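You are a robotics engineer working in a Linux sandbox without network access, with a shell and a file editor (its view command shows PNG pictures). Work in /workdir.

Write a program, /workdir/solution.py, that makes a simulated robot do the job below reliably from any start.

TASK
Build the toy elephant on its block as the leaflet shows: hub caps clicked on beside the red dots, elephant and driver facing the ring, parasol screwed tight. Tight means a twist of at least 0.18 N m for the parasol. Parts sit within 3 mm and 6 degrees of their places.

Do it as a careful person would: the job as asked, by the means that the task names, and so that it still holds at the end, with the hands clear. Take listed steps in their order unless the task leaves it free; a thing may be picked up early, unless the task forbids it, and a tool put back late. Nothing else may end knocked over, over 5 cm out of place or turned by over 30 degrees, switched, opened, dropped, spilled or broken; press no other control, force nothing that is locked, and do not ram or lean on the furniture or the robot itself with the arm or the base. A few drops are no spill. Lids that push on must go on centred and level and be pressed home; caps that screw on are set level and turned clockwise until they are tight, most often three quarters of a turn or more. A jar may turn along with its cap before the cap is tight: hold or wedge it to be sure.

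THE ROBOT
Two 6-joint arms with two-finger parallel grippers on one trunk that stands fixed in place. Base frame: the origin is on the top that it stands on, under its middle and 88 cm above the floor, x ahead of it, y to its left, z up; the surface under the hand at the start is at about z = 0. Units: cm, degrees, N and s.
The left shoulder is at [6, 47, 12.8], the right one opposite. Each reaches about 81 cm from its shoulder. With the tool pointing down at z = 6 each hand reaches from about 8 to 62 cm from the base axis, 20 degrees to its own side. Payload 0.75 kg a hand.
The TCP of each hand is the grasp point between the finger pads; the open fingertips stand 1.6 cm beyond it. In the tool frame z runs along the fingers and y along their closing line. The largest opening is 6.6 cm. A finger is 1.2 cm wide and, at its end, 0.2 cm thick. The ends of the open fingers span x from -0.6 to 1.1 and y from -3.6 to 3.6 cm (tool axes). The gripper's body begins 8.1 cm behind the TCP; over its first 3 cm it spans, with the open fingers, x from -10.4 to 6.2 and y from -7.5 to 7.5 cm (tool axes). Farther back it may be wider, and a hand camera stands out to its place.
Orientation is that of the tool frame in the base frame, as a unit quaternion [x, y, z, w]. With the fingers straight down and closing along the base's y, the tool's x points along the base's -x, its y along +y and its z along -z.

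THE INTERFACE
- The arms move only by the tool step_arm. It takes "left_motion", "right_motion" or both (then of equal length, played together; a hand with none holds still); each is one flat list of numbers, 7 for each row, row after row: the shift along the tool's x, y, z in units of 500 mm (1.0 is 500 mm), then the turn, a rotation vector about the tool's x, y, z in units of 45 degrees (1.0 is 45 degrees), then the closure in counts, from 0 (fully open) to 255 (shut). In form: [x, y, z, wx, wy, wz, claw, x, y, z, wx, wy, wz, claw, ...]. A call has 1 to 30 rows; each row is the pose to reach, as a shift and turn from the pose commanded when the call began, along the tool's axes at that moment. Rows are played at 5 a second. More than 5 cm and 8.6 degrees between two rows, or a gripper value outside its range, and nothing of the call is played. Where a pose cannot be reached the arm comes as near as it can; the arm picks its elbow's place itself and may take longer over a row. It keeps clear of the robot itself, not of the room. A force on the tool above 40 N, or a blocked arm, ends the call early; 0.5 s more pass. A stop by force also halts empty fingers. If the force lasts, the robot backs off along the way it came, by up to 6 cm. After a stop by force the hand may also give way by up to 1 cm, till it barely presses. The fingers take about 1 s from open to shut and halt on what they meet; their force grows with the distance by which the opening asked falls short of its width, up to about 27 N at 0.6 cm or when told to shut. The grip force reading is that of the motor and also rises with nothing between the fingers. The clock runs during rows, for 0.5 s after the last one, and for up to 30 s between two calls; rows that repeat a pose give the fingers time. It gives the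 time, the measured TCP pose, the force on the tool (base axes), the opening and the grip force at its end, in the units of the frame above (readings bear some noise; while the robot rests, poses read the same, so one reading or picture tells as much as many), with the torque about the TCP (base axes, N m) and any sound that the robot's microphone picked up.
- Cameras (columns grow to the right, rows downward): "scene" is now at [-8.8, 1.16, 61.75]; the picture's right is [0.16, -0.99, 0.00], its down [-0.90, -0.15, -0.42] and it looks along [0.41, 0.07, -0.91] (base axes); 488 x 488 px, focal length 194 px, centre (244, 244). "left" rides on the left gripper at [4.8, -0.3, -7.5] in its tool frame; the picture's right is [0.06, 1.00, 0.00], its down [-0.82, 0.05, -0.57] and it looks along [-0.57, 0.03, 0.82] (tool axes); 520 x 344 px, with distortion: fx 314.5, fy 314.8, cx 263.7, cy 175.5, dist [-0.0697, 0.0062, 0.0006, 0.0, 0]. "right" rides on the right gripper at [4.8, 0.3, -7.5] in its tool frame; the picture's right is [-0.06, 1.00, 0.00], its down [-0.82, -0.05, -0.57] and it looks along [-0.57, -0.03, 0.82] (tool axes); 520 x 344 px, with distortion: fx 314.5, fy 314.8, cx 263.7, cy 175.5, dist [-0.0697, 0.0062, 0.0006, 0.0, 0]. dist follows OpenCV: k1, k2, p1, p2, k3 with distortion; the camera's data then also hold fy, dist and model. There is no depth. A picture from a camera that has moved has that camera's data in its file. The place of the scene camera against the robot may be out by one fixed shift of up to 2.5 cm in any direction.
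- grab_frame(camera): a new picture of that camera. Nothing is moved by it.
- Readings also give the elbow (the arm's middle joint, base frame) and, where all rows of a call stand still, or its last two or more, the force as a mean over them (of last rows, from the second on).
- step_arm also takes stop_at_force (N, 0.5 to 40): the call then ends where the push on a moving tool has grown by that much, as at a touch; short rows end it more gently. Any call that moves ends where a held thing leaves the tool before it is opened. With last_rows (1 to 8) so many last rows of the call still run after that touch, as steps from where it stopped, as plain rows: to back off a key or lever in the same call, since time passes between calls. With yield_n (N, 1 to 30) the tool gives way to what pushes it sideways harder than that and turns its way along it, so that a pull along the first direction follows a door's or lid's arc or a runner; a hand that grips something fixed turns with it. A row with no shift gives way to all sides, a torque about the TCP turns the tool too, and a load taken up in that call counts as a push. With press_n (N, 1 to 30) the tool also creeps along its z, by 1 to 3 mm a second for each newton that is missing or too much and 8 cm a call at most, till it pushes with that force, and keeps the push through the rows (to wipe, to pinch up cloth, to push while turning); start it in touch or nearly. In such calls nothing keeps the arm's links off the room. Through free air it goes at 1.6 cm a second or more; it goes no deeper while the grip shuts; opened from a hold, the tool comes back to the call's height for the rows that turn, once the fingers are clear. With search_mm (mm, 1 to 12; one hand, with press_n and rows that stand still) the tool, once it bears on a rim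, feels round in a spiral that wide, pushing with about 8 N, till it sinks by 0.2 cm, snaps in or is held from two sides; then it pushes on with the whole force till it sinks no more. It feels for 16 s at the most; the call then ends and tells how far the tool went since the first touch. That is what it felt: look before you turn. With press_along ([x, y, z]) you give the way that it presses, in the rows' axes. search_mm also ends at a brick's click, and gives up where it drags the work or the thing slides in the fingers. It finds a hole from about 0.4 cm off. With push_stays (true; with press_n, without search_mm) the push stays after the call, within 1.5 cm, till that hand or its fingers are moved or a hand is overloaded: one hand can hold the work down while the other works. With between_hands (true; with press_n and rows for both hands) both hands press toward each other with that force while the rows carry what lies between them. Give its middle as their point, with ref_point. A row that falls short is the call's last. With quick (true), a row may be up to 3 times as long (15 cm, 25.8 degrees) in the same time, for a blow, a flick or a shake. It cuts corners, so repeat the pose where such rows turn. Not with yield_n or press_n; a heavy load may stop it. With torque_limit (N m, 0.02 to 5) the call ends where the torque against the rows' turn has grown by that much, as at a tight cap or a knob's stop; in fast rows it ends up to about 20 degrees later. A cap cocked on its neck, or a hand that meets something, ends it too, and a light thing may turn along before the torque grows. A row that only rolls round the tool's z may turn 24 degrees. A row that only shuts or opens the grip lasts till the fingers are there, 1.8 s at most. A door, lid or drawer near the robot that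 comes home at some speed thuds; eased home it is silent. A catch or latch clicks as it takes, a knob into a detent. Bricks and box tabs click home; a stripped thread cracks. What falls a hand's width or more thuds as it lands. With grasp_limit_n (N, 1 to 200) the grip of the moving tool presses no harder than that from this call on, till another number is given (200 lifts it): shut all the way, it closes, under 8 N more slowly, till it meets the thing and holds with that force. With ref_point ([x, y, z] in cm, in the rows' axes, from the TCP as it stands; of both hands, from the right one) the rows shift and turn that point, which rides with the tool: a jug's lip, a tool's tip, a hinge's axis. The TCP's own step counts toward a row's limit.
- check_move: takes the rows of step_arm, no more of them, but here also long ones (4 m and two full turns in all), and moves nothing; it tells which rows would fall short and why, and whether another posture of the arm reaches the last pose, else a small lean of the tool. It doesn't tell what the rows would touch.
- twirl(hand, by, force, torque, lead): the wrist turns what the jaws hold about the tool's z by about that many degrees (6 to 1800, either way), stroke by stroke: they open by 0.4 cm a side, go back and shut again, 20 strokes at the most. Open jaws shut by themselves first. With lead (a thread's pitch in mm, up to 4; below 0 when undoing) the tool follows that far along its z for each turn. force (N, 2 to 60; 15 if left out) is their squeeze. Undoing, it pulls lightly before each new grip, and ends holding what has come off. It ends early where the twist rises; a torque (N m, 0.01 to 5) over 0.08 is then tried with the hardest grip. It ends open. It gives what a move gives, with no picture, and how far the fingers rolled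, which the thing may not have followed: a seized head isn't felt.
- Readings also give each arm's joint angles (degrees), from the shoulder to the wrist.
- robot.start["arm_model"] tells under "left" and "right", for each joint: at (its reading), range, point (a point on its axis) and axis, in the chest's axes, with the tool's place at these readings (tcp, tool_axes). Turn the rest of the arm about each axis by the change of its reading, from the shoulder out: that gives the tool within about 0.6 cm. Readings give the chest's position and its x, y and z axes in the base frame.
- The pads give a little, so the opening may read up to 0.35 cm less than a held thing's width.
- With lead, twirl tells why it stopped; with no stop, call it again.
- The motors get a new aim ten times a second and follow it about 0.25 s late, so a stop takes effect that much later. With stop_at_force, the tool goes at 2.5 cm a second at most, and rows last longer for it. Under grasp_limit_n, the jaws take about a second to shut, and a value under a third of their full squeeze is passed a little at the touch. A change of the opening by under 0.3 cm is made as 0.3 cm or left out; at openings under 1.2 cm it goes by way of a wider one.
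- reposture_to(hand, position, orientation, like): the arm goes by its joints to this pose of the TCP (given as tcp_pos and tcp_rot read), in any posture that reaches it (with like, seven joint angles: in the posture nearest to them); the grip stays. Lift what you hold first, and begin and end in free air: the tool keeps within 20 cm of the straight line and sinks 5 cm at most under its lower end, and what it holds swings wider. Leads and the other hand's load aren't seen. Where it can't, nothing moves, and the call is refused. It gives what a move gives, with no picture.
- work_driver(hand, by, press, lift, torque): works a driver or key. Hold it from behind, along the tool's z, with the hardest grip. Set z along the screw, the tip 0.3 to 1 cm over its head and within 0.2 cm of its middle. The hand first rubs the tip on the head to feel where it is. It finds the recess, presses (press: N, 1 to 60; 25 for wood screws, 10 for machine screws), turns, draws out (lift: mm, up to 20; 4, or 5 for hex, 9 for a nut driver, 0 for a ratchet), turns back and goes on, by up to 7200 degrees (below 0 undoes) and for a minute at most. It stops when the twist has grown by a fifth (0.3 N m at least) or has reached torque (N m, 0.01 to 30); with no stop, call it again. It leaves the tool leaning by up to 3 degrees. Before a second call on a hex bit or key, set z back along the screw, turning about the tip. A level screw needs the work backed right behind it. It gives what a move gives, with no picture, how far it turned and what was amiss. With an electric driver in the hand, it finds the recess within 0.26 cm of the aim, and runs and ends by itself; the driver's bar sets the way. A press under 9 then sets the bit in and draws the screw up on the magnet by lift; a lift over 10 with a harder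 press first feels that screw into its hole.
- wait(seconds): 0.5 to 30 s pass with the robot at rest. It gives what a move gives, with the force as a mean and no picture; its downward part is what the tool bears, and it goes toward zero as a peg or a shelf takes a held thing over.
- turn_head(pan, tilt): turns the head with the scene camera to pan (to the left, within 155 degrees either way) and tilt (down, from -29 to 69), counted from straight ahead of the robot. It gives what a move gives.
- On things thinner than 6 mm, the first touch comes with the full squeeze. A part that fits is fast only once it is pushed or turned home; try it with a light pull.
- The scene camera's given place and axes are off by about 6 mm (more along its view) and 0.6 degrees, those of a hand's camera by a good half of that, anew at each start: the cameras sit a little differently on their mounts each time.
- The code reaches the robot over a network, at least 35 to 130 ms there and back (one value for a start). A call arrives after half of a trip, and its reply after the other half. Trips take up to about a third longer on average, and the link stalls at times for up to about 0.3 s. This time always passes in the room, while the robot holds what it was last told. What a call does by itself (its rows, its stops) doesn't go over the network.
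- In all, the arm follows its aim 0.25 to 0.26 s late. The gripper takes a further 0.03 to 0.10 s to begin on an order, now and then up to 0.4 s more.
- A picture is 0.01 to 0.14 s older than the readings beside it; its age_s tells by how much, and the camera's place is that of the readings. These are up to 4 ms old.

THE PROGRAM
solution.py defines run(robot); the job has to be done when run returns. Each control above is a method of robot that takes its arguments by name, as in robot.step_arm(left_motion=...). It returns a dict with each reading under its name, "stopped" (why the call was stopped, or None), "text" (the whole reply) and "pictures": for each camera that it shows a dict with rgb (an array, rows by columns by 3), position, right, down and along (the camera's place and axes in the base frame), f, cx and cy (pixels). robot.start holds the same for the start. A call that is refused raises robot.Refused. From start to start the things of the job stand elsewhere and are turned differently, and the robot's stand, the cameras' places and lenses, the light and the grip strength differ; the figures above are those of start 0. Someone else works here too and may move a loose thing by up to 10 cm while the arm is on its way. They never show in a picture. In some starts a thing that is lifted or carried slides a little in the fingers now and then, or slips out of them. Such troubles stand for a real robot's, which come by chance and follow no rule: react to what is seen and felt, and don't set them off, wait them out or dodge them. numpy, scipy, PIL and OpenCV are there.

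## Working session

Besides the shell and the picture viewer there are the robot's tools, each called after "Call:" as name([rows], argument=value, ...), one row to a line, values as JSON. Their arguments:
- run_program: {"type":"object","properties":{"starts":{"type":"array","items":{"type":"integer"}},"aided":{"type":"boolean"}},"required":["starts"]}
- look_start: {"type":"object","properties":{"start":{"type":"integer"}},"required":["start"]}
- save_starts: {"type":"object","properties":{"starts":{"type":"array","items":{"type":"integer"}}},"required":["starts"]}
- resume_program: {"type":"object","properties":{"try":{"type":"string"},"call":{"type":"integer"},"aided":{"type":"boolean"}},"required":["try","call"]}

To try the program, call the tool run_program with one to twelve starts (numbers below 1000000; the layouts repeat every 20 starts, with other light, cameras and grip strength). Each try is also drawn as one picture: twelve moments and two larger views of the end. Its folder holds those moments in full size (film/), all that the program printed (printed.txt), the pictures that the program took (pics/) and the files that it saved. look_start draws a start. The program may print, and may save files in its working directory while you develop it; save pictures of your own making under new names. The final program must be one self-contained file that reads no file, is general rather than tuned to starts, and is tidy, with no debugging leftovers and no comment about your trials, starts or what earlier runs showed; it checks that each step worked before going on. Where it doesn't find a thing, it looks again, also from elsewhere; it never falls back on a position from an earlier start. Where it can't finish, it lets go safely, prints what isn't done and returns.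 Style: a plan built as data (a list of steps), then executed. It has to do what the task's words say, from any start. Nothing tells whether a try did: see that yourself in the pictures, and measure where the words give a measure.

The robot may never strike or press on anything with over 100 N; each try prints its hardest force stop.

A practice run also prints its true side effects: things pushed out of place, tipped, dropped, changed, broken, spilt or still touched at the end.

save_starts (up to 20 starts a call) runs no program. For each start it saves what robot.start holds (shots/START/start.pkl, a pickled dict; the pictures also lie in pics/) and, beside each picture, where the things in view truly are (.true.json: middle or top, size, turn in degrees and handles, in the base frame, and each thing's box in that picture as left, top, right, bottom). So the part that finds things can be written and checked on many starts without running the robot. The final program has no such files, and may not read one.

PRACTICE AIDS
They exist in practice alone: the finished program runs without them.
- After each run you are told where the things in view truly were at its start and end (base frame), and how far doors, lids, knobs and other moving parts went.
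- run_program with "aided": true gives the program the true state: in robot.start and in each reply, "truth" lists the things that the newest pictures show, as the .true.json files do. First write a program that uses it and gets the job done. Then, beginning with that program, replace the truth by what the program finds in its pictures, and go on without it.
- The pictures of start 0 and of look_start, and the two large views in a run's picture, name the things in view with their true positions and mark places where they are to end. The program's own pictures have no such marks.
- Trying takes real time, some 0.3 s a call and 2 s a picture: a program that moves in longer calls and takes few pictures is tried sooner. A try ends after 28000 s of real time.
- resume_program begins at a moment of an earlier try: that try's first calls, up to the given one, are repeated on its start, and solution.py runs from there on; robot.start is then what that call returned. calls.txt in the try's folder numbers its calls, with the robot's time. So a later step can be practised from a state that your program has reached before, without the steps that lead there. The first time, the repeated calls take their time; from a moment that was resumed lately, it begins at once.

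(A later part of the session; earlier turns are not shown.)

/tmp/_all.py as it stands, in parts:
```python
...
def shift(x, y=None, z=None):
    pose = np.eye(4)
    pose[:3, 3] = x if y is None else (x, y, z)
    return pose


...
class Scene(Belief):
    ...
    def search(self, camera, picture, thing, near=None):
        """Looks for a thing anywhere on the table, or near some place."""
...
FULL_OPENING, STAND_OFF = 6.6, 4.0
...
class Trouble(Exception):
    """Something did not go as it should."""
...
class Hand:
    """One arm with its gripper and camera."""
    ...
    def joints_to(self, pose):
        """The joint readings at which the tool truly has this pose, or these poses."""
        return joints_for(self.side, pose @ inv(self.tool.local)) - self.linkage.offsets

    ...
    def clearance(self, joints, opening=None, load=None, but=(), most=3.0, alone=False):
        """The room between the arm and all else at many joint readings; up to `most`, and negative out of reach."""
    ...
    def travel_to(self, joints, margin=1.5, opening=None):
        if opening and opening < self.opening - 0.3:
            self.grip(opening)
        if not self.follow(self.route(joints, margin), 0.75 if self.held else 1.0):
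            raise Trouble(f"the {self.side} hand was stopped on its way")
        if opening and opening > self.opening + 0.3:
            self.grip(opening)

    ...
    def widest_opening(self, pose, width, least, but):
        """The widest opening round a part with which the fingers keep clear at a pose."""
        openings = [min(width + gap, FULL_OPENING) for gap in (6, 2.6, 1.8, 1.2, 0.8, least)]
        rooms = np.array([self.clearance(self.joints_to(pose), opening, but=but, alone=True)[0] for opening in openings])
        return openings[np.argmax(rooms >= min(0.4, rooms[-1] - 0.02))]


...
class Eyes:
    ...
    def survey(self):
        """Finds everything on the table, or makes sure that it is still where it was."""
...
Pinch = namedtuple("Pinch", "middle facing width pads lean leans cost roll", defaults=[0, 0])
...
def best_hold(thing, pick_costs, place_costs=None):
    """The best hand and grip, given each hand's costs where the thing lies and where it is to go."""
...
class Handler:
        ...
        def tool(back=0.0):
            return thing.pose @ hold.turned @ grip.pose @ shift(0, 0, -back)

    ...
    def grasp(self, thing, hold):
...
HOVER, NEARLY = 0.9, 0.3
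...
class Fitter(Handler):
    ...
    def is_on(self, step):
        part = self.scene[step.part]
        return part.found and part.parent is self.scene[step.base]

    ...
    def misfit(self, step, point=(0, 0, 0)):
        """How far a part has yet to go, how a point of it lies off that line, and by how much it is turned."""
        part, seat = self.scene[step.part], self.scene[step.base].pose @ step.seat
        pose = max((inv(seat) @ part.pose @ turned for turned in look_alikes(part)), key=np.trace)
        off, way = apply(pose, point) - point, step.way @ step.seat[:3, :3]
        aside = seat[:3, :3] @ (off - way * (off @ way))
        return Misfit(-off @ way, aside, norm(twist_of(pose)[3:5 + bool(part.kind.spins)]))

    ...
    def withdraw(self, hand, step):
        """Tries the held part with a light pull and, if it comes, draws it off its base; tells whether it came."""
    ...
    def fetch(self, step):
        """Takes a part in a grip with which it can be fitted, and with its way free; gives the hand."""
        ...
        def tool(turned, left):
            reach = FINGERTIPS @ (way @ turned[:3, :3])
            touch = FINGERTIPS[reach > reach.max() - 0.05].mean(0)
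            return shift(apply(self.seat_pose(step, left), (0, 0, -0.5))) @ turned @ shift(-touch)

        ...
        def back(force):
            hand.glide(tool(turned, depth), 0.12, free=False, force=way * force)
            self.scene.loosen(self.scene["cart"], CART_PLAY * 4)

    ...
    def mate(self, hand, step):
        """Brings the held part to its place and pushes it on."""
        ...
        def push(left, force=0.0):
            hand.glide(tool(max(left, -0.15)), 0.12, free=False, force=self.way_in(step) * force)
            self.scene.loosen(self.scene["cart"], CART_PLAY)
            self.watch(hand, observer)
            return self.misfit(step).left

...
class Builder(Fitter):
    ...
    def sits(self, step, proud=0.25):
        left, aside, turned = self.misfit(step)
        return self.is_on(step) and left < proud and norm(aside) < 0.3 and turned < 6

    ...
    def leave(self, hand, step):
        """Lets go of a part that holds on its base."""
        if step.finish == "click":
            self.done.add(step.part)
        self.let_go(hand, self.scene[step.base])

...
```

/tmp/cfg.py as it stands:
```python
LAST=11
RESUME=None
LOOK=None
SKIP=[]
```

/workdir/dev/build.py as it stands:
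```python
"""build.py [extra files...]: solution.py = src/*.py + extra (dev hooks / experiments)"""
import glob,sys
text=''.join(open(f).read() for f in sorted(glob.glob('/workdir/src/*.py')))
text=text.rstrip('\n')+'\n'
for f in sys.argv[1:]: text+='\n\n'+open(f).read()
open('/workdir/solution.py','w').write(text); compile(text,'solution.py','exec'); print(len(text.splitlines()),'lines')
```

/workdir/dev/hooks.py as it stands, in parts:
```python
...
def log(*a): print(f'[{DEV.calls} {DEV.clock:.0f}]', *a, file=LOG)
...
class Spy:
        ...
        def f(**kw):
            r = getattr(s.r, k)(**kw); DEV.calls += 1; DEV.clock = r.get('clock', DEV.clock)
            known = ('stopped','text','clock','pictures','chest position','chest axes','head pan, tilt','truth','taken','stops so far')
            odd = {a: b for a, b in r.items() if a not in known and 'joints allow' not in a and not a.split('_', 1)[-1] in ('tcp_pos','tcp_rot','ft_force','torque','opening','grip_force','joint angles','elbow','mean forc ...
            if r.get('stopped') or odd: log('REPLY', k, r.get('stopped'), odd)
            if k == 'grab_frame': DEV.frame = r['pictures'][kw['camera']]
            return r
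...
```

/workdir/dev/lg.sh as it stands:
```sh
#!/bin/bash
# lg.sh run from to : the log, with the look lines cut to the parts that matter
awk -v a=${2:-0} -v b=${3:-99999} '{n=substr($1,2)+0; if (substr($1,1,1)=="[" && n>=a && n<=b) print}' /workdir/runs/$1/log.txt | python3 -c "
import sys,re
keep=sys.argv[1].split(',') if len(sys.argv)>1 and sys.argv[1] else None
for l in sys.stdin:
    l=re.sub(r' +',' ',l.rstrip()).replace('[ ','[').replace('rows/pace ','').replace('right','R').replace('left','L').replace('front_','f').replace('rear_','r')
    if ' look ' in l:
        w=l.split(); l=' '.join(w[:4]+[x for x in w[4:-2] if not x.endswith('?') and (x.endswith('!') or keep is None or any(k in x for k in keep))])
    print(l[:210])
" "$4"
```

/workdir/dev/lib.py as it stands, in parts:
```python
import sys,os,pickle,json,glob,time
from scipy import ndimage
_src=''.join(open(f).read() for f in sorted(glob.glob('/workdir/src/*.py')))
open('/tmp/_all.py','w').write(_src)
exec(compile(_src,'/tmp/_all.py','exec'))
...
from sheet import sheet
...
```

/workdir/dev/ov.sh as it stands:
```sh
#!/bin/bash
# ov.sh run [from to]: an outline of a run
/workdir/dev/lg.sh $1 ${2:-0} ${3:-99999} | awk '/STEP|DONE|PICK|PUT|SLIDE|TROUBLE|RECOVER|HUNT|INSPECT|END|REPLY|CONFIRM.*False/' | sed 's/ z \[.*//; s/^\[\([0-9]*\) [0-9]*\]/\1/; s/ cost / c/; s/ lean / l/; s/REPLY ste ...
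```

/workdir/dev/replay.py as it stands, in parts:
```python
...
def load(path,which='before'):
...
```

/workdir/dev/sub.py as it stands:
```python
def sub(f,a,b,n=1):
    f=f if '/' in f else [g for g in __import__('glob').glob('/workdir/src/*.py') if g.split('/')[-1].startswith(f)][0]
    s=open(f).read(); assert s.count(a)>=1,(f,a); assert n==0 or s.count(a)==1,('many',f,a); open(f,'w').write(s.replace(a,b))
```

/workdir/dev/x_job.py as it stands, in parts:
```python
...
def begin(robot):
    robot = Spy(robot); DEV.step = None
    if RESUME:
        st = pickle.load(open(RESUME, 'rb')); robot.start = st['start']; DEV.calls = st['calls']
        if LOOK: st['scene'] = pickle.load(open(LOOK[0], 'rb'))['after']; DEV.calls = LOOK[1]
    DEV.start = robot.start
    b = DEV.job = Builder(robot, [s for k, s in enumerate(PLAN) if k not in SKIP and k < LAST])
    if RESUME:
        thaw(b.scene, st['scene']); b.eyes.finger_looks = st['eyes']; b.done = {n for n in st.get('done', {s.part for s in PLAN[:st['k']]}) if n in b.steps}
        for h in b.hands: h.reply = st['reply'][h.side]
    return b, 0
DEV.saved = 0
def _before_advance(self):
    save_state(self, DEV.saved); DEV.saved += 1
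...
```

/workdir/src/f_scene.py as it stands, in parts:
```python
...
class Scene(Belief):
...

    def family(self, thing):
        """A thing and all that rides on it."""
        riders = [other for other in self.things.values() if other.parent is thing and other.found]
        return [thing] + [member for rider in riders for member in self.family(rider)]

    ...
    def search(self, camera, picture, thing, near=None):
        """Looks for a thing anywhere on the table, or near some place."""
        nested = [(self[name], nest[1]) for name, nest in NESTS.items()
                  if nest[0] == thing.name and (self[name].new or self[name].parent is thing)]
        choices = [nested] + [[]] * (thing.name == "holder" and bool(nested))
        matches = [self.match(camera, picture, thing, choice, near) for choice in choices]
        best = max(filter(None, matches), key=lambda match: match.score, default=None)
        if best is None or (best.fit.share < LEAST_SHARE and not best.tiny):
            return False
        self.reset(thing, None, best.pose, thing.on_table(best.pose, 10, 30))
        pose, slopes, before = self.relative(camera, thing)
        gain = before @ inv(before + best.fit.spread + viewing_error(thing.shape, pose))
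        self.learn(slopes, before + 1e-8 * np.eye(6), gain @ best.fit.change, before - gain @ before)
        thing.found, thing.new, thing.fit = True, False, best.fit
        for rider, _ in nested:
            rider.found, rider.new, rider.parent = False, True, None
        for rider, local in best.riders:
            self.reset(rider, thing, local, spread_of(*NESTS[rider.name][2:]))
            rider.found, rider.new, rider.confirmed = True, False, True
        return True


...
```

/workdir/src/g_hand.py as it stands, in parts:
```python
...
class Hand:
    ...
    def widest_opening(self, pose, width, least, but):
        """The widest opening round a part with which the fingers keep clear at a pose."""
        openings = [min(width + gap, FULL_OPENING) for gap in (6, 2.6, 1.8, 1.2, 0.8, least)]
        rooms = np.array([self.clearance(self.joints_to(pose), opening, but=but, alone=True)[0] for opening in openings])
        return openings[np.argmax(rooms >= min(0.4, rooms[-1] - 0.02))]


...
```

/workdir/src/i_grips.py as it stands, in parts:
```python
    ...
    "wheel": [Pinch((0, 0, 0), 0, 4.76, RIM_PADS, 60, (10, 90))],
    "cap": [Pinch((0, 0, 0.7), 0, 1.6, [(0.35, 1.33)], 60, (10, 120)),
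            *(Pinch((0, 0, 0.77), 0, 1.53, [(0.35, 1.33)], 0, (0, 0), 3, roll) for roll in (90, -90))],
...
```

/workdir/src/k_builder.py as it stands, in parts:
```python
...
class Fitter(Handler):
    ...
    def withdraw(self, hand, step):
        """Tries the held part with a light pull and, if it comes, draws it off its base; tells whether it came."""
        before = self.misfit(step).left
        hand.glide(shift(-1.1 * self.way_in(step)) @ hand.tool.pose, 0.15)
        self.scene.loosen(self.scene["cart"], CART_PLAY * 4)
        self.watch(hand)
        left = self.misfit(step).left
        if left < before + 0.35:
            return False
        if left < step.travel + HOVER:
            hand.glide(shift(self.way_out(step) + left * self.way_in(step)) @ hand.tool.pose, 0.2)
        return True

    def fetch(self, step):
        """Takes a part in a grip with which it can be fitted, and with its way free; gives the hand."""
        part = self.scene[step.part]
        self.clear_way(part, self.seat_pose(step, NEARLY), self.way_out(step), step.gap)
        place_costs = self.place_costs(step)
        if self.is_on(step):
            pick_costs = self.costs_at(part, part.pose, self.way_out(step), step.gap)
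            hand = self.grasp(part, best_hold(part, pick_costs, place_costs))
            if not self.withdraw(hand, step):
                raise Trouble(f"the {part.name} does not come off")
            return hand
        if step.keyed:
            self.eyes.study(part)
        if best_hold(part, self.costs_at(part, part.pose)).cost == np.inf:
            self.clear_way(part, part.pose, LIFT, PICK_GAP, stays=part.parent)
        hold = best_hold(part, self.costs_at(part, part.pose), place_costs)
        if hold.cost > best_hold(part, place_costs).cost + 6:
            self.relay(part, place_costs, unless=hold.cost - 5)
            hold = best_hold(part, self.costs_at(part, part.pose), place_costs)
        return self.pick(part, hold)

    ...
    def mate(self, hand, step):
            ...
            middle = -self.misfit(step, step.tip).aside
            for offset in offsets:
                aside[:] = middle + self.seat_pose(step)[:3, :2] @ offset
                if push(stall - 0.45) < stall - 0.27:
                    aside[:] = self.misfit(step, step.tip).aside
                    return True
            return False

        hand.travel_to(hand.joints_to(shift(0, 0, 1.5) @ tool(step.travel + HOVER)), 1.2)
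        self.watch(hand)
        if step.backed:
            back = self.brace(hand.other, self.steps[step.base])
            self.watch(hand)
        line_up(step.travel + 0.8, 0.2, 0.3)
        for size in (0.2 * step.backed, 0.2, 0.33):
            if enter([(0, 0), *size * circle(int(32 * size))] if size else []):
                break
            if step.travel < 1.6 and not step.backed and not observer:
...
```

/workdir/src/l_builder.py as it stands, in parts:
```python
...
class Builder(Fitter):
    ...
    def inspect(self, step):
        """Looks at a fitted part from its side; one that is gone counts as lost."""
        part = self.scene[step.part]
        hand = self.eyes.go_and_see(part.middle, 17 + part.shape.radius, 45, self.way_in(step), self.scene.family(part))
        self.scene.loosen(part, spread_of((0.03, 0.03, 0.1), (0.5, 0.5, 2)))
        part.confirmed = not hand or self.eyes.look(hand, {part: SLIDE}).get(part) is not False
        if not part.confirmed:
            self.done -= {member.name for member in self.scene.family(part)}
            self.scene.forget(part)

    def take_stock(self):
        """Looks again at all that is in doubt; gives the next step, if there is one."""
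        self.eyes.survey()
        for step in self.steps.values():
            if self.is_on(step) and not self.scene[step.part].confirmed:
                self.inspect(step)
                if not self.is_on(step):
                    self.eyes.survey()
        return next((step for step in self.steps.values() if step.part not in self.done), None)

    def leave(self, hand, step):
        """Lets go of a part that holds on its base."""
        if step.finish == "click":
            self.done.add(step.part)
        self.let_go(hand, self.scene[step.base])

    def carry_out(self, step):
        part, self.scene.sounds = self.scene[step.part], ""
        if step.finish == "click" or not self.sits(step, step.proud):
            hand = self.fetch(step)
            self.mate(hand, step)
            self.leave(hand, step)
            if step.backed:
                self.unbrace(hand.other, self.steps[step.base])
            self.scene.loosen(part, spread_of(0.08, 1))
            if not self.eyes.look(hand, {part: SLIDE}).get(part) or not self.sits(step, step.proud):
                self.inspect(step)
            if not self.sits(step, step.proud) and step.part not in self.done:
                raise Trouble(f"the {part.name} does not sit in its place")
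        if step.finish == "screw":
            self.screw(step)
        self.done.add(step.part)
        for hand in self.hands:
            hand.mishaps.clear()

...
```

```bash
cd /workdir; cat > /tmp/e.py <<'E'
exec(open('/workdir/dev/sub.py').read())
sub('g_', '''        openings = [min(width + gap, FULL_OPENING) for gap in (6, 2.6, 1.8, 1.2, 0.8, least)]
        rooms = np.array([self.clearance(self.joints_to(pose), opening, but=but, alone=True)[0] for opening in openings])
        return openings[np.argmax(rooms >= min(0.4, rooms[-1] - 0.02))]
''', '''        openings = np.minimum(width + np.array([least, 0.8, 1.2, 1.8, 2.6, 3.8, 6]), FULL_OPENING)
        rooms = [self.clearance(self.joints_to(pose), opening, but=but, alone=True)[0] for opening in openings]
        return openings[np.count_nonzero(np.minimum.accumulate(rooms[1:]) > np.clip(rooms[0] - 0.04, 0.2, 0.4))]
''')
E
python3 /tmp/e.py; python3 dev/mk.py 11; cat > /tmp/t.py <<'E'
exec(open('/workdir/dev/replay.py').read())
import re
res={}
for run in sorted(glob.glob('/workdir/runs/034_*')):
    L=open(run+'/log.txt').read().split('\n'); last=None
    for i,l in enumerate(L):
        if ' look ' in l: last=int(l[1:].split()[0])
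        m=re.search(r'grip (\w+) ([\d.]+) ->',l)
        if m and last and float(m[2])>0:
            sc,Lh,R,eyes,cam,p,d=load(f'{run}/looks/{last}.pkl','after'); h=sc.hands[m[1]]
            if h.held and int(l[1:].split()[0])-last<5:
                res.setdefault(h.held.name.split()[-1],[]).append('%.1f>%.1f(%.2f)'%(float(m[2])-h.opening,h.widest_opening(h.tool.pose,h.opening,0.4,[])-h.opening,h.clearance(h.joints,h.opening+0.4,alone=True)[0]))
for k,v in res.items(): print(k,*v)
E
python3 /tmp/t.py
```

```text
2414 lines
axle 1.2>0.4(0.11) 1.2>1.2(0.36) 1.9>0.4(-0.00) 1.9>1.9(0.24) 1.2>0.4(0.13) 1.8>0.4(0.12) 1.9>1.9(0.27) 1.9>1.9(0.21) 1.9>1.9(0.26) 1.9>0.4(0.10) 1.2>1.2(0.18) 1.2>0.4(0.16) 1.9>0.4(-0.01) 0.4>0.4(0.14)
elephant 1.7>1.7(3.00) 1.7>1.7(3.00) 1.7>1.7(3.00) 1.7>1.7(3.00) 1.7>1.7(3.00) 1.7>1.7(3.00) 1.7>1.7(3.00) 1.7>1.7(3.00) 1.7>1.7(3.00)
wheel 0.4>0.4(0.10) 1.9>1.9(0.16) 0.8>0.8(0.22) 1.2>0.4(0.14) 1.9>1.9(0.20) 0.8>0.8(0.38) 1.9>1.9(0.26) 1.2>1.2(0.22) 1.9>1.9(0.43) 1.2>0.4(0.13) 1.9>0.4(0.11) 1.9>1.9(0.41)
cap 1.2>0.4(0.13) 5.1>0.4(-0.04) 5.1>5.1(0.25) 5.1>0.4(0.11) 5.1>0.4(-0.03) 5.1>5.1(0.26) 2.6>3.8(0.31) 5.1>5.1(0.23) 5.1>5.1(0.24) 5.1>5.1(0.29) 1.2>0.4(-0.03) 2.6>5.1(2.17) 5.1>5.1(0.36)
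saddle 2.7>0.4(0.06) 1.1>1.1(0.48) 1.1>1.1(0.45) 1.1>1.1(0.37) 1.1>1.1(0.48) 1.1>1.1(3.00) 1.1>1.1(0.39)
seat 2.7>2.7(1.10) 2.7>2.7(1.19) 2.6>2.6(1.21) 2.6>2.6(1.16) 2.6>2.6(1.23) 2.6>2.6(1.25)
driver 5.0>5.0(0.49) 5.4>5.4(2.35) 5.0>5.0(0.48) 5.0>5.0(0.46) 5.0>5.0(0.53) 5.0>5.0(0.62) 5.0>5.0(0.56)
parasol 1.9>1.9(2.41) 1.9>1.9(1.11) 2.0>2.0(1.71) 1.9>1.9(3.00) 1.9>1.9(1.38) 2.0>2.0(2.20)
```

```bash
cd /workdir; cat > /tmp/e.py <<'E'
exec(open('/workdir/dev/sub.py').read())
sub('g_', '''        openings = np.minimum(width + np.array([least, 0.8, 1.2, 1.8, 2.6, 3.8, 6]), FULL_OPENING)
        rooms = [self.clearance(self.joints_to(pose), opening, but=but, alone=True)[0] for opening in openings]
        return openings[np.count_nonzero(np.minimum.accumulate(rooms[1:]) > np.clip(rooms[0] - 0.04, 0.2, 0.4))]
''', '''        gaps = np.array([least, 0.8, 1.2, 1.8, 2.6, 3.8, 6])
        openings = np.minimum(width + gaps, FULL_OPENING)
        rooms = np.array([self.clearance(self.joints_to(pose), wide, but=but, alone=True)[0] for wide in openings])
        clear = rooms > np.clip(rooms[0] - 0.04, np.where(gaps > 1.5, 0.25, -np.inf), 0.4)
        return openings[np.logical_and.accumulate(clear).sum() - 1]
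''')
sub('i_', '''"cap": [Pinch((0, 0, 0.7), 0, 1.6,''', '''"cap": [Pinch((0, 0, 0.78), 0, 1.6,''')
sub('f_', '''    def family(self, thing):
''', '''    def heard(self, sound):
        """Whether this sound has come since it was last asked for."""
        came, self.sounds = sound in self.sounds, self.sounds.replace(sound, "")
        return came

    def family(self, thing):
''')
sub('k_', '''            return False
        if left < step.travel + HOVER:
''', '''            return False
        self.scene.heard("pop")
        if left < step.travel + HOVER:
''')
sub('k_', '''        if step.finish == "click":
            for force in (6, 10, 14, 17, 20):
                if "snap" not in self.scene.sounds:
                    back(force + 4)
                    push(self.misfit(step).left - 0.1, force)
            if "snap" not in self.scene.sounds:
                back(0)
                if self.withdraw(hand, step):
                    raise Trouble(f"the {part.name} does not click on")
''', '''        if step.finish == "click" and not self.scene.heard("snap"):
            for force in (6, 10, 14, 17, 20):
                back(force + 4)
                push(self.misfit(step).left - 0.1, force)
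                if self.scene.heard("snap"):
                    return
            back(0)
            if self.withdraw(hand, step):
                raise Trouble(f"the {part.name} does not click on")
''')
sub('k_', '''        hand.travel_to(hand.joints_to(shift(0, 0, 1.5) @ tool(step.travel + HOVER)), 1.2)
''', '''        self.scene.heard("snap")
        hand.travel_to(hand.joints_to(shift(0, 0, 1.5) @ tool(step.travel + HOVER)), 1.2)
''')
sub('l_', '''        part, self.scene.sounds = self.scene[step.part], ""
''', '''        part = self.scene[step.part]
''')
sub('l_', '''        self.eyes.survey()
        for step in self.steps.values():
            if self.is_on(step) and not''', '''        if self.scene.heard("pop"):
            self.done -= {name for name, step in self.steps.items() if step.finish == "click"}
            raise Trouble("something was heard to come loose")
        self.eyes.survey()
        for step in self.steps.values():
            if self.is_on(step) and not''')
E
python3 /tmp/e.py; python3 dev/mk.py 11;  python3 /tmp/t.py | head -5; cat > /tmp/x_pop.py <<'E'
_begin = begin
def begin(robot):
    b, k = _begin(robot); b.scene.sounds = 'pop'
    Hand.take_aim_real = Hand.take_aim
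    return b, k
E
grep -n "take_aim" dev/x_job.py src/l_*; python3 dev/mk.py 6 resume=034_start29:6 /tmp/x_pop.py
```

```text
2426 lines
axle 1.2>1.2(0.11) 1.2>1.2(0.36) 1.9>1.2(-0.00) 1.9>1.9(0.24) 1.2>1.2(0.13) 1.8>1.2(0.12) 1.9>1.9(0.27) 1.9>1.9(0.21) 1.9>1.9(0.26) 1.9>1.9(0.10) 1.2>1.2(0.18) 1.2>1.2(0.16) 1.9>1.2(-0.01) 0.4>0.4(0.14)
elephant 1.7>1.7(3.00) 1.7>1.7(3.00) 1.7>1.7(3.00) 1.7>1.7(3.00) 1.7>1.7(3.00) 1.7>1.7(3.00) 1.7>1.7(3.00) 1.7>1.7(3.00) 1.7>1.7(3.00)
wheel 0.4>0.4(0.10) 1.9>1.9(0.16) 0.8>1.2(0.22) 1.2>1.2(0.14) 1.9>1.9(0.20) 0.8>0.8(0.38) 1.9>1.9(0.26) 1.2>1.2(0.22) 1.9>1.9(0.43) 1.2>1.2(0.13) 1.9>0.4(0.11) 1.9>1.9(0.41)
cap 1.2>1.2(0.13) 5.1>1.2(-0.04) 5.1>5.1(0.25) 5.1>1.2(0.11) 5.1>1.2(-0.03) 5.1>5.1(0.26) 2.6>3.8(0.31) 5.1>1.2(0.23) 5.1>5.1(0.24) 5.1>5.1(0.29) 1.2>1.2(-0.03) 2.6>5.1(2.17) 5.1>5.1(0.36)
saddle 2.7>1.8(0.06) 1.1>1.1(0.48) 1.1>1.1(0.45) 1.1>1.1(0.37) 1.1>1.1(0.48) 1.1>1.1(3.00) 1.1>1.1(0.39)
src/l_builder.py:117:            hand.take_aim(PARKED, like=np.insert(PARKED, 2, 0).tolist())
2433 lines
resume 034_start29 call 294
```

```bash
cd /workdir; python3 - <<'E'
s=open('dev/x_job.py').read()
s=s.replace("        for h in b.hands: h.reply = st['reply'][h.side]\n","        for h in b.hands: h.reply = st['reply'][h.side]\n        real = Hand.take_aim\n        Hand.take_aim = lambda self, joints, **o: real(self, self.joints)\n")
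open('dev/x_job.py','w').write(s)
E
python3 dev/mk.py 6 resume=034_start29:6 /tmp/x_pop.py
```

```text
2435 lines
resume 034_start29 call 294
```

Call:
resume_program(try="034_start29", call=294)

```text
start 29: the program ran to its end; ended at 741 s after 119 calls; force stops 0; side effects: none; picture: runs/036_start29/film.png
truly, at the start (base frame, cm): wheeled axle middle [10.6, 13.8, 3.0], turned 88.0 degrees; spoked wheel middle [16.6, -17.7, 3.0], turned 0.0 degrees; wheeled axle middle [17.4, 13.6, 3.0], turned 88.0 degrees; spoked wheel middle [23.4, -17.7, 3.0], turned 0.0 degrees; brass elephant middle [30.4, 6.4, 5.0], turned -20.0 degrees; red saddle middle [36.4, 24.3, 1.7], turned 19.0 degrees; round seat middle [20.9, 32.6, 1.0], turned -107.0 degrees; elephant driver middle [35.9, -16.1, 2.0], turned 27.0 degrees; red hub cap middle [16.7, -23.9, 3.0], turned 1.0 degrees; red hub cap middle [23.5, -23.9, 3.0], turned 1.0 degrees; parasol middle [34.2, -25.4, 2.4], turned 36.0 degrees; toy elephant leaflet middle [49.0, -7.0, 13.3], turned -90.0 degrees; toy cart middle [21.8, -7.0, 4.7], turned -90.0 degrees; axle rest middle [14.0, 13.9, 1.6], turned -92.0 degrees; wheel rack middle [20.1, -20.7, 1.2], turned -90.0 degrees; parasol block middle [31.6, -32.0, 1.0], turned -90.0 degrees
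truly, at the end (base frame, cm): wheeled axle middle [18.1, -7.2, 4.3], turned -3.0 degrees; spoked wheel middle [26.7, -10.9, 4.2], turned 177.0 degrees; wheeled axle middle [26.9, -7.6, 4.3], turned 176.0 degrees; spoked wheel middle [18.0, -10.6, 4.2], turned -6.0 degrees; brass elephant middle [30.1, 20.7, 5.0], turned 180.0 degrees; red saddle middle [36.4, 24.3, 1.7], turned 19.0 degrees; round seat middle [20.9, 32.6, 1.0], turned -107.0 degrees; elephant driver middle [35.9, -16.1, 2.0], turned 27.0 degrees; red hub cap middle [17.9, -11.9, 4.3], turned 177.0 degrees; parasol middle [34.2, -25.4, 2.4], turned 36.0 degrees; parasol block middle [31.6, -32.0, 1.0], turned -90.0 degrees; wheel rack middle [19.9, -20.8, 1.2], turned -90.0 degrees
Setback: something was heard to come loose.
Setback: the front cap does not come off.
undone [] calls 413
```

```bash
cd /workdir; dev/ov.sh 036_start29; dev/lg.sh 036_start29 294 420 cap | grep -v "headfit" | cut -c1-130 | awk '/PICK front/,/STEP rear/' | head -60;  dev/lg.sh 036_start29 294 420 cap | grep -v "headfit" | cut -c1-130 | awk '/PICK rear/,0' | grep -v look | sed -n '5,22p'
```

```text
299 TROUBLE something was heard to come loose; 
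300 STEP front cap; 300 PICK front cap R c1.3 l60; 312 TROUBLE the front cap does not come off; 
319 STEP rear cap; 319 PICK rear cap R c1.2 l60; 390  None {'heard': 'snap'}; 399 DONE rear cap [0.15 0.01 0.11]; 402 INSPECT front axle True [0.02 0.09 0.4 ]; 402 INSPECT rear axle True [0.08 0.07 0.64]; 405 INSPECT front wheel True [0.23 0.08 1.25]; 407 INSPECT rear wheel True [0.12 0.12 0.68]; 409 INSPECT front cap True [0.17 0.15 1.45]; 411 INSPECT rear cap True [0.09 0.03 0.89]; 413 END [] cpu 13; 
[300 554] PICK front cap R cost 1.3 lean 60 z [-0.64 0.53 -0.56]
[301 556] grip R 5.40 -> 5.39 0.2
[302 561] move R 1.0 err [-0.03 0.09 -0.15] at [21.01 -14.28 7.16] F [0.7 1.1 -2.6] op 5.39
[303 561] look R fcap:0.63/96
[303 561] tip L 0.13 aside [0.02 -0. 0.01] rot [-0.09 0.22 0.01]
[304 564] move R 0.3 err [0.08 -0.12 0.08] at [19.94 -13.54 6.38] F [-2.2 -1.2 -1.4] op 5.39
[305 564] look R fcap:0.60/106
[305 564] tip L 0.14 aside [0.02 -0. 0.02] rot [-0.13 0.27 0.1 ]
[306 566] grip R 3.40 -> 3.41 0.0
[307 568] move R 0.2 err [-0.03 -0.14 0.06] at [18.42 -12.4 5.13] F [-3.9 -4.8 -0.8] op 3.41
[308 568] look R fcap:0.60/123
[308 568] tip L 0.14 aside [0.01 -0. 0.02] rot [-0.23 0.22 0.28]
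[309 570] move R 0.2 err [0.13 -0.03 -0.01] at [18.59 -12.3 5.05] F [-3.7 -2.3 -1.1] op 3.41
[310 572] grip R 0.00 -> 1.49 28.1
[311 574] move R 0.15 err [0.23 0.57 0.11] at [18.73 -12.83 5.21] F [3.7 11.6 0.1] op 1.49
[312 574] look R fcap:0.59/107
[312 574] tip L 0.48 aside [0.22 -0.01 0.21] rot [-1.47 0.24 0.16]
[312 574] TROUBLE the front cap does not come off
[312 574] STATE 2
[313 577] move R 0.15 err [0.12 0.43 0.03] at [18.82 -13.47 5.26] F [-0.6 9. -0.2] op 1.43
[314 577] look R fcap:0.62/91
[314 577] tip L 0.74 aside [0.31 -0.01 0.29] rot [-2.29 0.09 0.73]
[316 580] grip R 6.60 -> 6.57 0.1
[317 583] move R 0.25 err [-0.08 -0.34 -0.04] at [21.21 -16.07 7.4 ] F [0.4 -0.8 -1.6] op 6.57
[318 588] move R 1.0 err [-0.25 -0.23 -0.05] at [26.77 -47.11 30.15] F [4.1 -2.2 3.9] op 6.57
[319 588] STEP rear cap
[323 596] tip L 0.22 aside [0. -0. -0.05] rot [0.78 0.5 0.38]
[324 598] grip R 6.60 -> 6.57 0.1
[325 600] move R 0.2 err [-0.04 0.01 -0. ] at [26.62 -12.73 5.52] F [2.3 0.1 -1.2] op 6.57
[326 600] tip L 0.22 aside [-0.01 -0. -0.07] rot [0.55 0.29 0.36]
[327 602] grip R 0.00 -> 1.49 28.7
[328 605] move R 0.15 err [-0.07 -0.08 -0.09] at [26.58 -13.87 5.44] F [-2.6 -2.1 0.4] op 1.49
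[329 605] tip L 1.45 aside [-0.03 -0. -0.15] rot [0.04 -0.09 0.95]
[330 607] move R 0.2 err [-0.03 -0.08 -0.14] at [26.54 -14.28 5.33] F [-0.7 -0.3 -0.7] op 1.49
[331 609] move R 0.75 err [0.03 -0. 0.05] at [26.62 -14.23 7.17] F [6. 4.7 -0.5] op 1.49
[332 609] tip L 1.85 aside [0.03 0.01 1.59] rot [-0.42 -0.18 0.26]
[333 615] move L 1.0 err [-0.09 0.04 0.18] at [26.59 2.25 5.62] F [2.7 -4. -2.3] op 6.60
[334 615] tip L 2.13 aside [0.02 0.02 1.55] rot [-0.36 -0.23 0.19]
[335 618] move L 0.3 err [0.03 -0.13 0.11] at [26.66 -0.58 5.54] F [-0.2 -1.8 -0.4] op 6.60
[336 618] tip L 2.12 aside [0.01 0.02 1.52] rot [-0.31 -0.37 0.21]
[337 620] grip L 0.00 -> 0.0 20.5
[338 622] move L 0.3 err [0.14 0.12 -0.23] at [26.76 -0.73 5.19] F [2.6 -1.9 -1.4] op 0.00
[339 624] move L 0.3 err [-0.04 0.04 -0.17] at [26.58 -0.81 5.25] F [1.4 -3.3 -2.3] op 0.00
[340 626] move L 0.12 err [0.11 0.34 -0.37] at [26.72 -1.56 5.05] F [-7.9 22.3 1.7] op 0.00
```

```bash
cd /workdir; cat > /tmp/e.py <<'E'
exec(open('/workdir/dev/sub.py').read())
sub('k_', '''        if left < before + 0.35:
''', '''        if left < before + 0.7:
''')
sub('k_', '''            hand = self.grasp(part, best_hold(part, pick_costs, place_costs))
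            if not self.withdraw(hand, step):
                raise Trouble(f"the {part.name} does not come off")
            return hand
''', '''            return self.grasp(part, best_hold(part, pick_costs, place_costs))
''')
sub('l_', '''        part = self.scene[step.part]
        if step.finish == "click" or not self.sits(step, step.proud):
            hand = self.fetch(step)
            self.mate(hand, step)
            self.leave(hand, step)
            if step.backed:
''', '''        part, was_on = self.scene[step.part], self.is_on(step)
        if step.finish == "click" or not self.sits(step, step.proud):
            hand = self.fetch(step)
            loose = not was_on or self.withdraw(hand, step)
            if loose:
                self.mate(hand, step)
            self.leave(hand, step)
            if loose and step.backed:
''')
E
python3 /tmp/e.py; python3 dev/mk.py 11
```

```text
2427 lines
```

Call:
run_program(starts=[20,27,28,39,24,32,33,38])

```text
start 20: the program ran to its end; ended at 1440 s after 711 calls; force stops 0; side effects: none; picture: runs/037_start20/film.png
truly, at the start (base frame, cm): wheeled axle middle [12.8, 26.3, 3.0], turned 66.0 degrees; spoked wheel middle [10.3, -12.8, 3.0], turned -25.0 degrees; wheeled axle middle [19.0, 23.6, 3.0], turned 66.0 degrees; spoked wheel middle [16.4, -15.7, 3.0], turned -25.0 degrees; brass elephant middle [33.0, 19.7, 5.0], turned -12.0 degrees; red saddle middle [20.0, 43.8, 1.7], turned -163.0 degrees; round seat middle [18.6, 11.6, 1.0], turned 5.0 degrees; elephant driver middle [27.0, -4.2, 2.0], turned 125.0 degrees; red hub cap middle [7.7, -18.5, 3.0], turned -25.0 degrees; parasol middle [28.5, -26.8, 3.0], turned -165.0 degrees; toy cart middle [21.8, 3.0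, 4.7], turned -90.0 degrees; toy elephant leaflet middle [48.7, 3.6, 13.3], turned -90.0 degrees; axle rest middle [16.0, 25.1, 1.6], turned -114.0 degrees; parasol block middle [36.8, -24.2, 1.0], turned -119.0 degrees; wheel rack middle [12.2, -17.1, 1.2], turned -115.0 degrees
truly, at the end (base frame, cm): wheeled axle middle [18.2, 2.6, 4.3], turned 0.0 degrees; spoked wheel middle [18.2, -0.8, 4.2], turned 135.0 degrees; brass elephant middle [20.5, 2.9, 10.0], turned -92.0 degrees; red saddle middle [22.9, 2.8, 12.0], turned -91.0 degrees; round seat middle [22.9, 2.9, 14.7], turned 5.0 degrees; elephant driver middle [17.6, 3.0, 16.1], turned -92.0 degrees; red hub cap middle [18.2, -2.1, 4.3], turned 180.0 degrees; parasol middle [23.0, 2.9, 17.9], turned -77.0 degrees; parasol block middle [36.8, -24.2, 1.0], turned -119.0 degrees; axle rest middle [16.0, 25.2, 1.6], turned -114.0 degrees; wheel rack middle [12.0, -17.0, 1.2], turned -116.0 degrees
undone [] calls 711

start 27: the program ran to its end; ended at 1332 s after 678 calls; force stops 0; side effects: none; picture: runs/037_start27/film.png
truly, at the start (base frame, cm): wheeled axle middle [23.5, 23.7, 3.0], turned 93.0 degrees; spoked wheel middle [12.3, -9.0, 3.0], turned -13.0 degrees; wheeled axle middle [30.3, 24.1, 3.0], turned 93.0 degrees; spoked wheel middle [18.9, -10.6, 3.0], turned -13.0 degrees; brass elephant middle [41.2, 24.1, 5.0], turned -16.0 degrees; red saddle middle [40.9, 41.9, 1.7], turned -21.0 degrees; round seat middle [13.3, 23.7, 1.0], turned -31.0 degrees; elephant driver middle [35.7, -6.9, 2.0], turned 49.0 degrees; red hub cap middle [10.9, -15.1, 3.0], turned -13.0 degrees; parasol middle [27.4, -29.4, 3.0], turned 164.0 degrees; toy cart middle [31.8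, 3.0, 4.7], turned -90.0 degrees; axle rest middle [26.9, 24.0, 1.6], turned -87.0 degrees; wheel rack middle [15.0, -12.8, 1.2], turned -103.0 degrees; toy elephant leaflet middle [57.8, -0.6, 13.3], turned -91.0 degrees; parasol block middle [34.4, -29.0, 1.0], turned -119.0 degrees
truly, at the end (base frame, cm): wheeled axle middle [28.3, 2.7, 4.3], turned -2.0 degrees; wheeled axle middle [37.1, 2.4, 4.3], turned 178.0 degrees; brass elephant middle [30.6, 3.1, 10.0], turned -93.0 degrees; red saddle middle [33.1, 2.9, 12.0], turned 87.0 degrees; round seat middle [33.1, 2.9, 14.7], turned 45.0 degrees; elephant driver middle [27.8, 3.2, 16.1], turned -93.0 degrees; red hub cap middle [37.0, -2.2, 4.3], turned -2.0 degrees; parasol middle [33.1, 2.9, 17.9], turned -135.0 degrees; parasol block middle [34.4, -29.0, 1.0], turned -119.0 degrees; axle rest middle [26.8, 24.0, 1.6], turned -87.0 degrees
undone [] calls 678

start 28: the program ran to its end; ended at 1385 s after 683 calls; force stops 0; side effects: none; picture: runs/037_start28/film.png
truly, at the start (base frame, cm): wheeled axle middle [13.4, 17.0, 3.0], turned 101.0 degrees; spoked wheel middle [20.2, -11.4, 3.0], turned 34.0 degrees; wheeled axle middle [20.1, 18.3, 3.0], turned 101.0 degrees; spoked wheel middle [25.9, -7.5, 3.0], turned 34.0 degrees; brass elephant middle [40.8, 16.3, 5.0], turned 159.0 degrees; red saddle middle [23.7, 40.2, 1.7], turned -154.0 degrees; round seat middle [42.1, 35.0, 1.0], turned -135.0 degrees; elephant driver middle [46.2, -13.4, 2.0], turned 107.0 degrees; parasol middle [26.6, -30.4, 2.4], turned -137.0 degrees; toy cart middle [31.8, 3.0, 4.7], turned -90.0 degrees; wheel rack middle [24.8, -11.9, 1.2], turned -56.0 degrees; parasol block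 middle [41.6, -22.0, 1.0], turned -90.0 degrees; toy elephant leaflet middle [60.0, 5.9, 13.3], turned -90.0 degrees; axle rest middle [16.7, 17.9, 1.6], turned -79.0 degrees
truly, at the end (base frame, cm): wheeled axle middle [28.2, 2.7, 4.3], turned -2.0 degrees; wheeled axle middle [37.0, 2.4, 4.3], turned 177.0 degrees; spoked wheel middle [28.1, -0.6, 4.2], turned -3.0 degrees; brass elephant middle [30.5, 3.1, 10.0], turned -93.0 degrees; red saddle middle [33.0, 2.9, 12.0], turned 84.0 degrees; round seat middle [33.0, 3.0, 14.7], turned -139.0 degrees; elephant driver middle [27.7, 3.2, 16.1], turned -93.0 degrees; parasol middle [33.0, 2.9, 17.9], turned -171.0 degrees; parasol block middle [41.6, -22.0, 1.0], turned -90.0 degrees; axle rest middle [16.7, 17.9, 1.6], turned -79.0 degrees
Setback: the right hand cannot bring the driver there in this grip.
undone [] calls 683

start 39: the program ran to its end; ended at 1517 s after 756 calls; force stops 1, the hardest at 40 N; side effects: none; picture: runs/037_start39/film.png
truly, at the start (base frame, cm): wheeled axle middle [7.1, 15.3, 3.0], turned 96.0 degrees; spoked wheel middle [7.4, -12.7, 3.0], turned 17.0 degrees; wheeled axle middle [13.9, 16.0, 3.0], turned 96.0 degrees; spoked wheel middle [13.9, -10.8, 3.0], turned 17.0 degrees; brass elephant middle [35.8, 17.3, 5.0], turned 24.0 degrees; red saddle middle [35.0, 35.3, 1.7], turned -180.0 degrees; round seat middle [16.9, 29.3, 1.0], turned 15.0 degrees; elephant driver middle [39.3, -1.8, 2.0], turned 47.0 degrees; red hub cap middle [9.2, -18.7, 3.0], turned 17.0 degrees; red hub cap middle [15.7, -16.7, 3.0], turned 17.0 degrees; parasol middle [19.8, -33.7, 2.4], turned 158.0 degrees; toy cart middle [26.8, -2.0, 4.7], turned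 -90.0 degrees; toy elephant leaflet middle [54.8, -3.4, 13.3], turned -89.0 degrees; parasol block middle [36.6, -27.0, 1.0], turned -90.0 degrees; wheel rack middle [11.6, -14.6, 1.2], turned -73.0 degrees; axle rest middle [10.5, 15.8, 1.6], turned -84.0 degrees
truly, at the end (base frame, cm): wheeled axle middle [23.2, -2.3, 4.3], turned -1.0 degrees; spoked wheel middle [31.9, -5.9, 4.2], turned 179.0 degrees; wheeled axle middle [32.0, -2.5, 4.3], turned -1.0 degrees; spoked wheel middle [23.1, -5.7, 4.2], turned -1.0 degrees; brass elephant middle [25.6, -2.0, 10.0], turned -93.0 degrees; red saddle middle [28.1, -2.2, 12.0], turned 85.0 degrees; round seat middle [28.1, -2.1, 14.7], turned 153.0 degrees; elephant driver middle [22.8, -1.9, 16.1], turned -93.0 degrees; red hub cap middle [31.9, -7.2, 4.3], turned 179.0 degrees; parasol middle [28.1, -2.1, 17.9], turned 144.0 degrees; parasol block middle [36.6, -27.0, 1.0], turned -90.0 degrees
undone [] calls 756

start 24: the program ran to its end; ended at 1415 s after 698 calls; force stops 0; side effects: none; picture: runs/037_start24/film.png
truly, at the start (base frame, cm): wheeled axle middle [27.8, 19.1, 3.0], turned 91.0 degrees; spoked wheel middle [24.4, -18.5, 3.0], turned 25.0 degrees; wheeled axle middle [34.6, 19.2, 3.0], turned 91.0 degrees; spoked wheel middle [30.5, -15.6, 3.0], turned 25.0 degrees; brass elephant middle [47.4, 15.0, 5.0], turned 158.0 degrees; red saddle middle [24.0, 1.3, 1.7], turned 126.0 degrees; round seat middle [11.3, 12.3, 1.0], turned 105.0 degrees; elephant driver middle [48.0, -13.8, 2.0], turned 49.0 degrees; red hub cap middle [33.2, -21.2, 3.0], turned 25.0 degrees; parasol middle [54.6, -34.5, 2.4], turned -137.0 degrees; toy cart middle [36.8, -2.0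, 4.7], turned -90.0 degrees; axle rest middle [31.2, 19.4, 1.6], turned -89.0 degrees; wheel rack middle [28.8, -19.7, 1.2], turned -65.0 degrees; parasol block middle [46.6, -27.0, 1.0], turned -90.0 degrees; toy elephant leaflet middle [65.0, -0.1, 13.3], turned -90.0 degrees
truly, at the end (base frame, cm): spoked wheel middle [33.0, -5.5, 4.2], turned -5.0 degrees; brass elephant middle [35.5, -1.8, 10.0], turned -95.0 degrees; red saddle middle [37.9, -2.1, 12.0], turned 85.0 degrees; round seat middle [37.9, -2.1, 14.7], turned -141.0 degrees; elephant driver middle [32.7, -1.6, 16.1], turned -95.0 degrees; parasol middle [38.0, -2.0, 17.9], turned 159.0 degrees; wheel rack middle [28.8, -19.8, 1.2], turned -65.0 degrees; parasol block middle [46.6, -27.0, 1.0], turned -90.0 degrees; axle rest middle [31.2, 19.4, 1.6], turned -89.0 degrees
undone [] calls 698

start 32: the program ran to its end; ended at 1366 s after 694 calls; force stops 0; side effects: none; picture: runs/037_start32/film.png
truly, at the start (base frame, cm): wheeled axle middle [18.1, 4.7, 3.0], turned 100.0 degrees; spoked wheel middle [20.3, -19.2, 3.0], turned 8.0 degrees; wheeled axle middle [24.8, 5.9, 3.0], turned 100.0 degrees; spoked wheel middle [27.0, -18.2, 3.0], turned 8.0 degrees; brass elephant middle [38.2, 14.7, 5.0], turned 0.0 degrees; red saddle middle [29.8, 27.5, 1.7], turned -1.0 degrees; round seat middle [38.0, 33.8, 1.0], turned 3.0 degrees; elephant driver middle [34.7, -14.1, 2.0], turned -12.0 degrees; parasol middle [30.9, -37.8, 4.4], turned -88.0 degrees; toy cart middle [31.8, -7.0, 4.7], turned -90.0 degrees; wheel rack middle [24.2, -21.6, 1.2], turned -82.0 degrees; axle rest middle [21.4, 5.5, 1.6], turned -80.0 degrees; toy elephant leaflet middle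 [53.7, 0.9, 13.3], turned -90.0 degrees; parasol block middle [30.9, -37.8, 1.0], turned -88.0 degrees
truly, at the end (base frame, cm): wheeled axle middle [28.2, -7.2, 4.3], turned -3.0 degrees; spoked wheel middle [36.8, -10.9, 4.2], turned 173.0 degrees; wheeled axle middle [37.0, -7.6, 4.3], turned 173.0 degrees; spoked wheel middle [28.0, -10.5, 4.2], turned -5.0 degrees; brass elephant middle [30.5, -6.8, 10.0], turned -95.0 degrees; red saddle middle [32.9, -6.9, 12.0], turned 85.0 degrees; round seat middle [32.9, -7.0, 14.7], turned -149.0 degrees; elephant driver middle [27.7, -6.6, 16.1], turned -96.0 degrees; parasol middle [33.0, -7.0, 17.9], turned -19.0 degrees; parasol block middle [30.9, -37.8, 1.0], turned -88.0 degrees; wheel rack middle [24.1, -21.7, 1.2], turned -82.0 degrees
undone [] calls 694

start 33: the program ran to its end; ended at 1380 s after 700 calls; force stops 0; side effects: none; picture: runs/037_start33/film.png
truly, at the start (base frame, cm): wheeled axle middle [9.9, 15.3, 3.0], turned 94.0 degrees; spoked wheel middle [9.0, -17.3, 3.0], turned 11.0 degrees; wheeled axle middle [16.7, 15.8, 3.0], turned 94.0 degrees; spoked wheel middle [15.7, -16.1, 3.0], turned 11.0 degrees; brass elephant middle [33.9, 15.8, 5.0], turned -11.0 degrees; red saddle middle [32.3, 37.0, 1.7], turned 110.0 degrees; round seat middle [16.7, 29.1, 1.0], turned -115.0 degrees; elephant driver middle [38.2, 2.0, 2.0], turned 83.0 degrees; red hub cap middle [10.2, -23.4, 3.0], turned 11.0 degrees; red hub cap middle [16.9, -22.2, 3.0], turned 11.0 degrees; parasol middle [35.3, -17.8, 2.4], turned 33.0 degrees; toy cart middle [26.8, -2.0, 4.7], turned -90.0 degrees; toy elephant leaflet middle [53.8, -5.4, 13.3], turned -88.0 degrees; axle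 rest middle [13.3, 15.7, 1.6], turned -86.0 degrees; wheel rack middle [13.0, -19.6, 1.2], turned -79.0 degrees; parasol block middle [36.6, -27.0, 1.0], turned -90.0 degrees
truly, at the end (base frame, cm): wheeled axle middle [23.1, -2.2, 4.3], turned -3.0 degrees; spoked wheel middle [31.8, -6.0, 4.2], turned 177.0 degrees; wheeled axle middle [31.9, -2.6, 4.3], turned 175.0 degrees; spoked wheel middle [23.0, -5.6, 4.2], turned -3.0 degrees; brass elephant middle [25.5, -1.9, 10.0], turned -94.0 degrees; red saddle middle [27.9, -2.1, 12.0], turned -94.0 degrees; round seat middle [27.9, -2.1, 14.7], turned -39.0 degrees; elephant driver middle [22.7, -1.7, 16.1], turned -92.0 degrees; red hub cap middle [31.7, -7.2, 4.3], turned -3.0 degrees; parasol middle [28.0, -2.1, 17.9], turned -133.0 degrees; parasol block middle [36.6, -27.0, 1.0], turned -90.0 degrees; wheel rack middle [13.0, -19.7, 1.2], turned -79.0 degrees
undone [] calls 700

start 38: the program ran to its end; ended at 1312 s after 676 calls; force stops 0; side effects: none; picture: runs/037_start38/film.png
truly, at the start (base frame, cm): wheeled axle middle [11.2, 25.3, 3.0], turned 53.0 degrees; spoked wheel middle [16.2, -5.2, 3.0], turned 5.0 degrees; wheeled axle middle [16.6, 21.2, 3.0], turned 53.0 degrees; spoked wheel middle [23.0, -4.6, 3.0], turned 5.0 degrees; brass elephant middle [35.9, 20.1, 5.0], turned -15.0 degrees; red saddle middle [26.1, 41.4, 1.7], turned 72.0 degrees; round seat middle [48.5, 31.8, 1.0], turned 115.0 degrees; elephant driver middle [39.5, -10.4, 2.0], turned 93.0 degrees; red hub cap middle [16.8, -11.4, 3.0], turned 5.0 degrees; red hub cap middle [23.6, -10.8, 3.0], turned 5.0 degrees; parasol middle [23.6, -33.5, 2.4], turned 62.0 degrees; axle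 rest middle [14.0, 23.4, 1.6], turned -127.0 degrees; toy cart middle [26.8, 3.0, 4.7], turned -90.0 degrees; parasol block middle [36.6, -22.0, 1.0], turned -90.0 degrees; toy elephant leaflet middle [54.0, -1.4, 13.3], turned -92.0 degrees
truly, at the end (base frame, cm): wheeled axle middle [23.2, 2.5, 4.3], turned 0.0 degrees; spoked wheel middle [32.0, -0.8, 4.2], turned 180.0 degrees; wheeled axle middle [32.0, 2.5, 4.3], turned 179.0 degrees; spoked wheel middle [23.2, -0.8, 4.2], turned 8.0 degrees; brass elephant middle [25.6, 3.0, 10.0], turned -92.0 degrees; red saddle middle [28.0, 2.9, 12.0], turned -92.0 degrees; round seat middle [28.0, 2.8, 14.7], turned 113.0 degrees; elephant driver middle [22.7, 3.1, 16.1], turned -92.0 degrees; red hub cap middle [32.0, -2.2, 4.3], turned 0.0 degrees; red hub cap middle [23.2, -2.1, 4.3], turned 0.0 degrees; parasol middle [28.1, 2.9, 17.9], turned -152.0 degrees; parasol block middle [36.6, -22.0, 1.0], turned -90.0 degrees; axle rest middle [14.4, 23.1, 1.6], turned -127.0 degrees
Setback: the left hand was stopped on its way.
Setback: the front axle is not where it was.
Setback: the front axle is not where it was.
undone [] calls 676
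```

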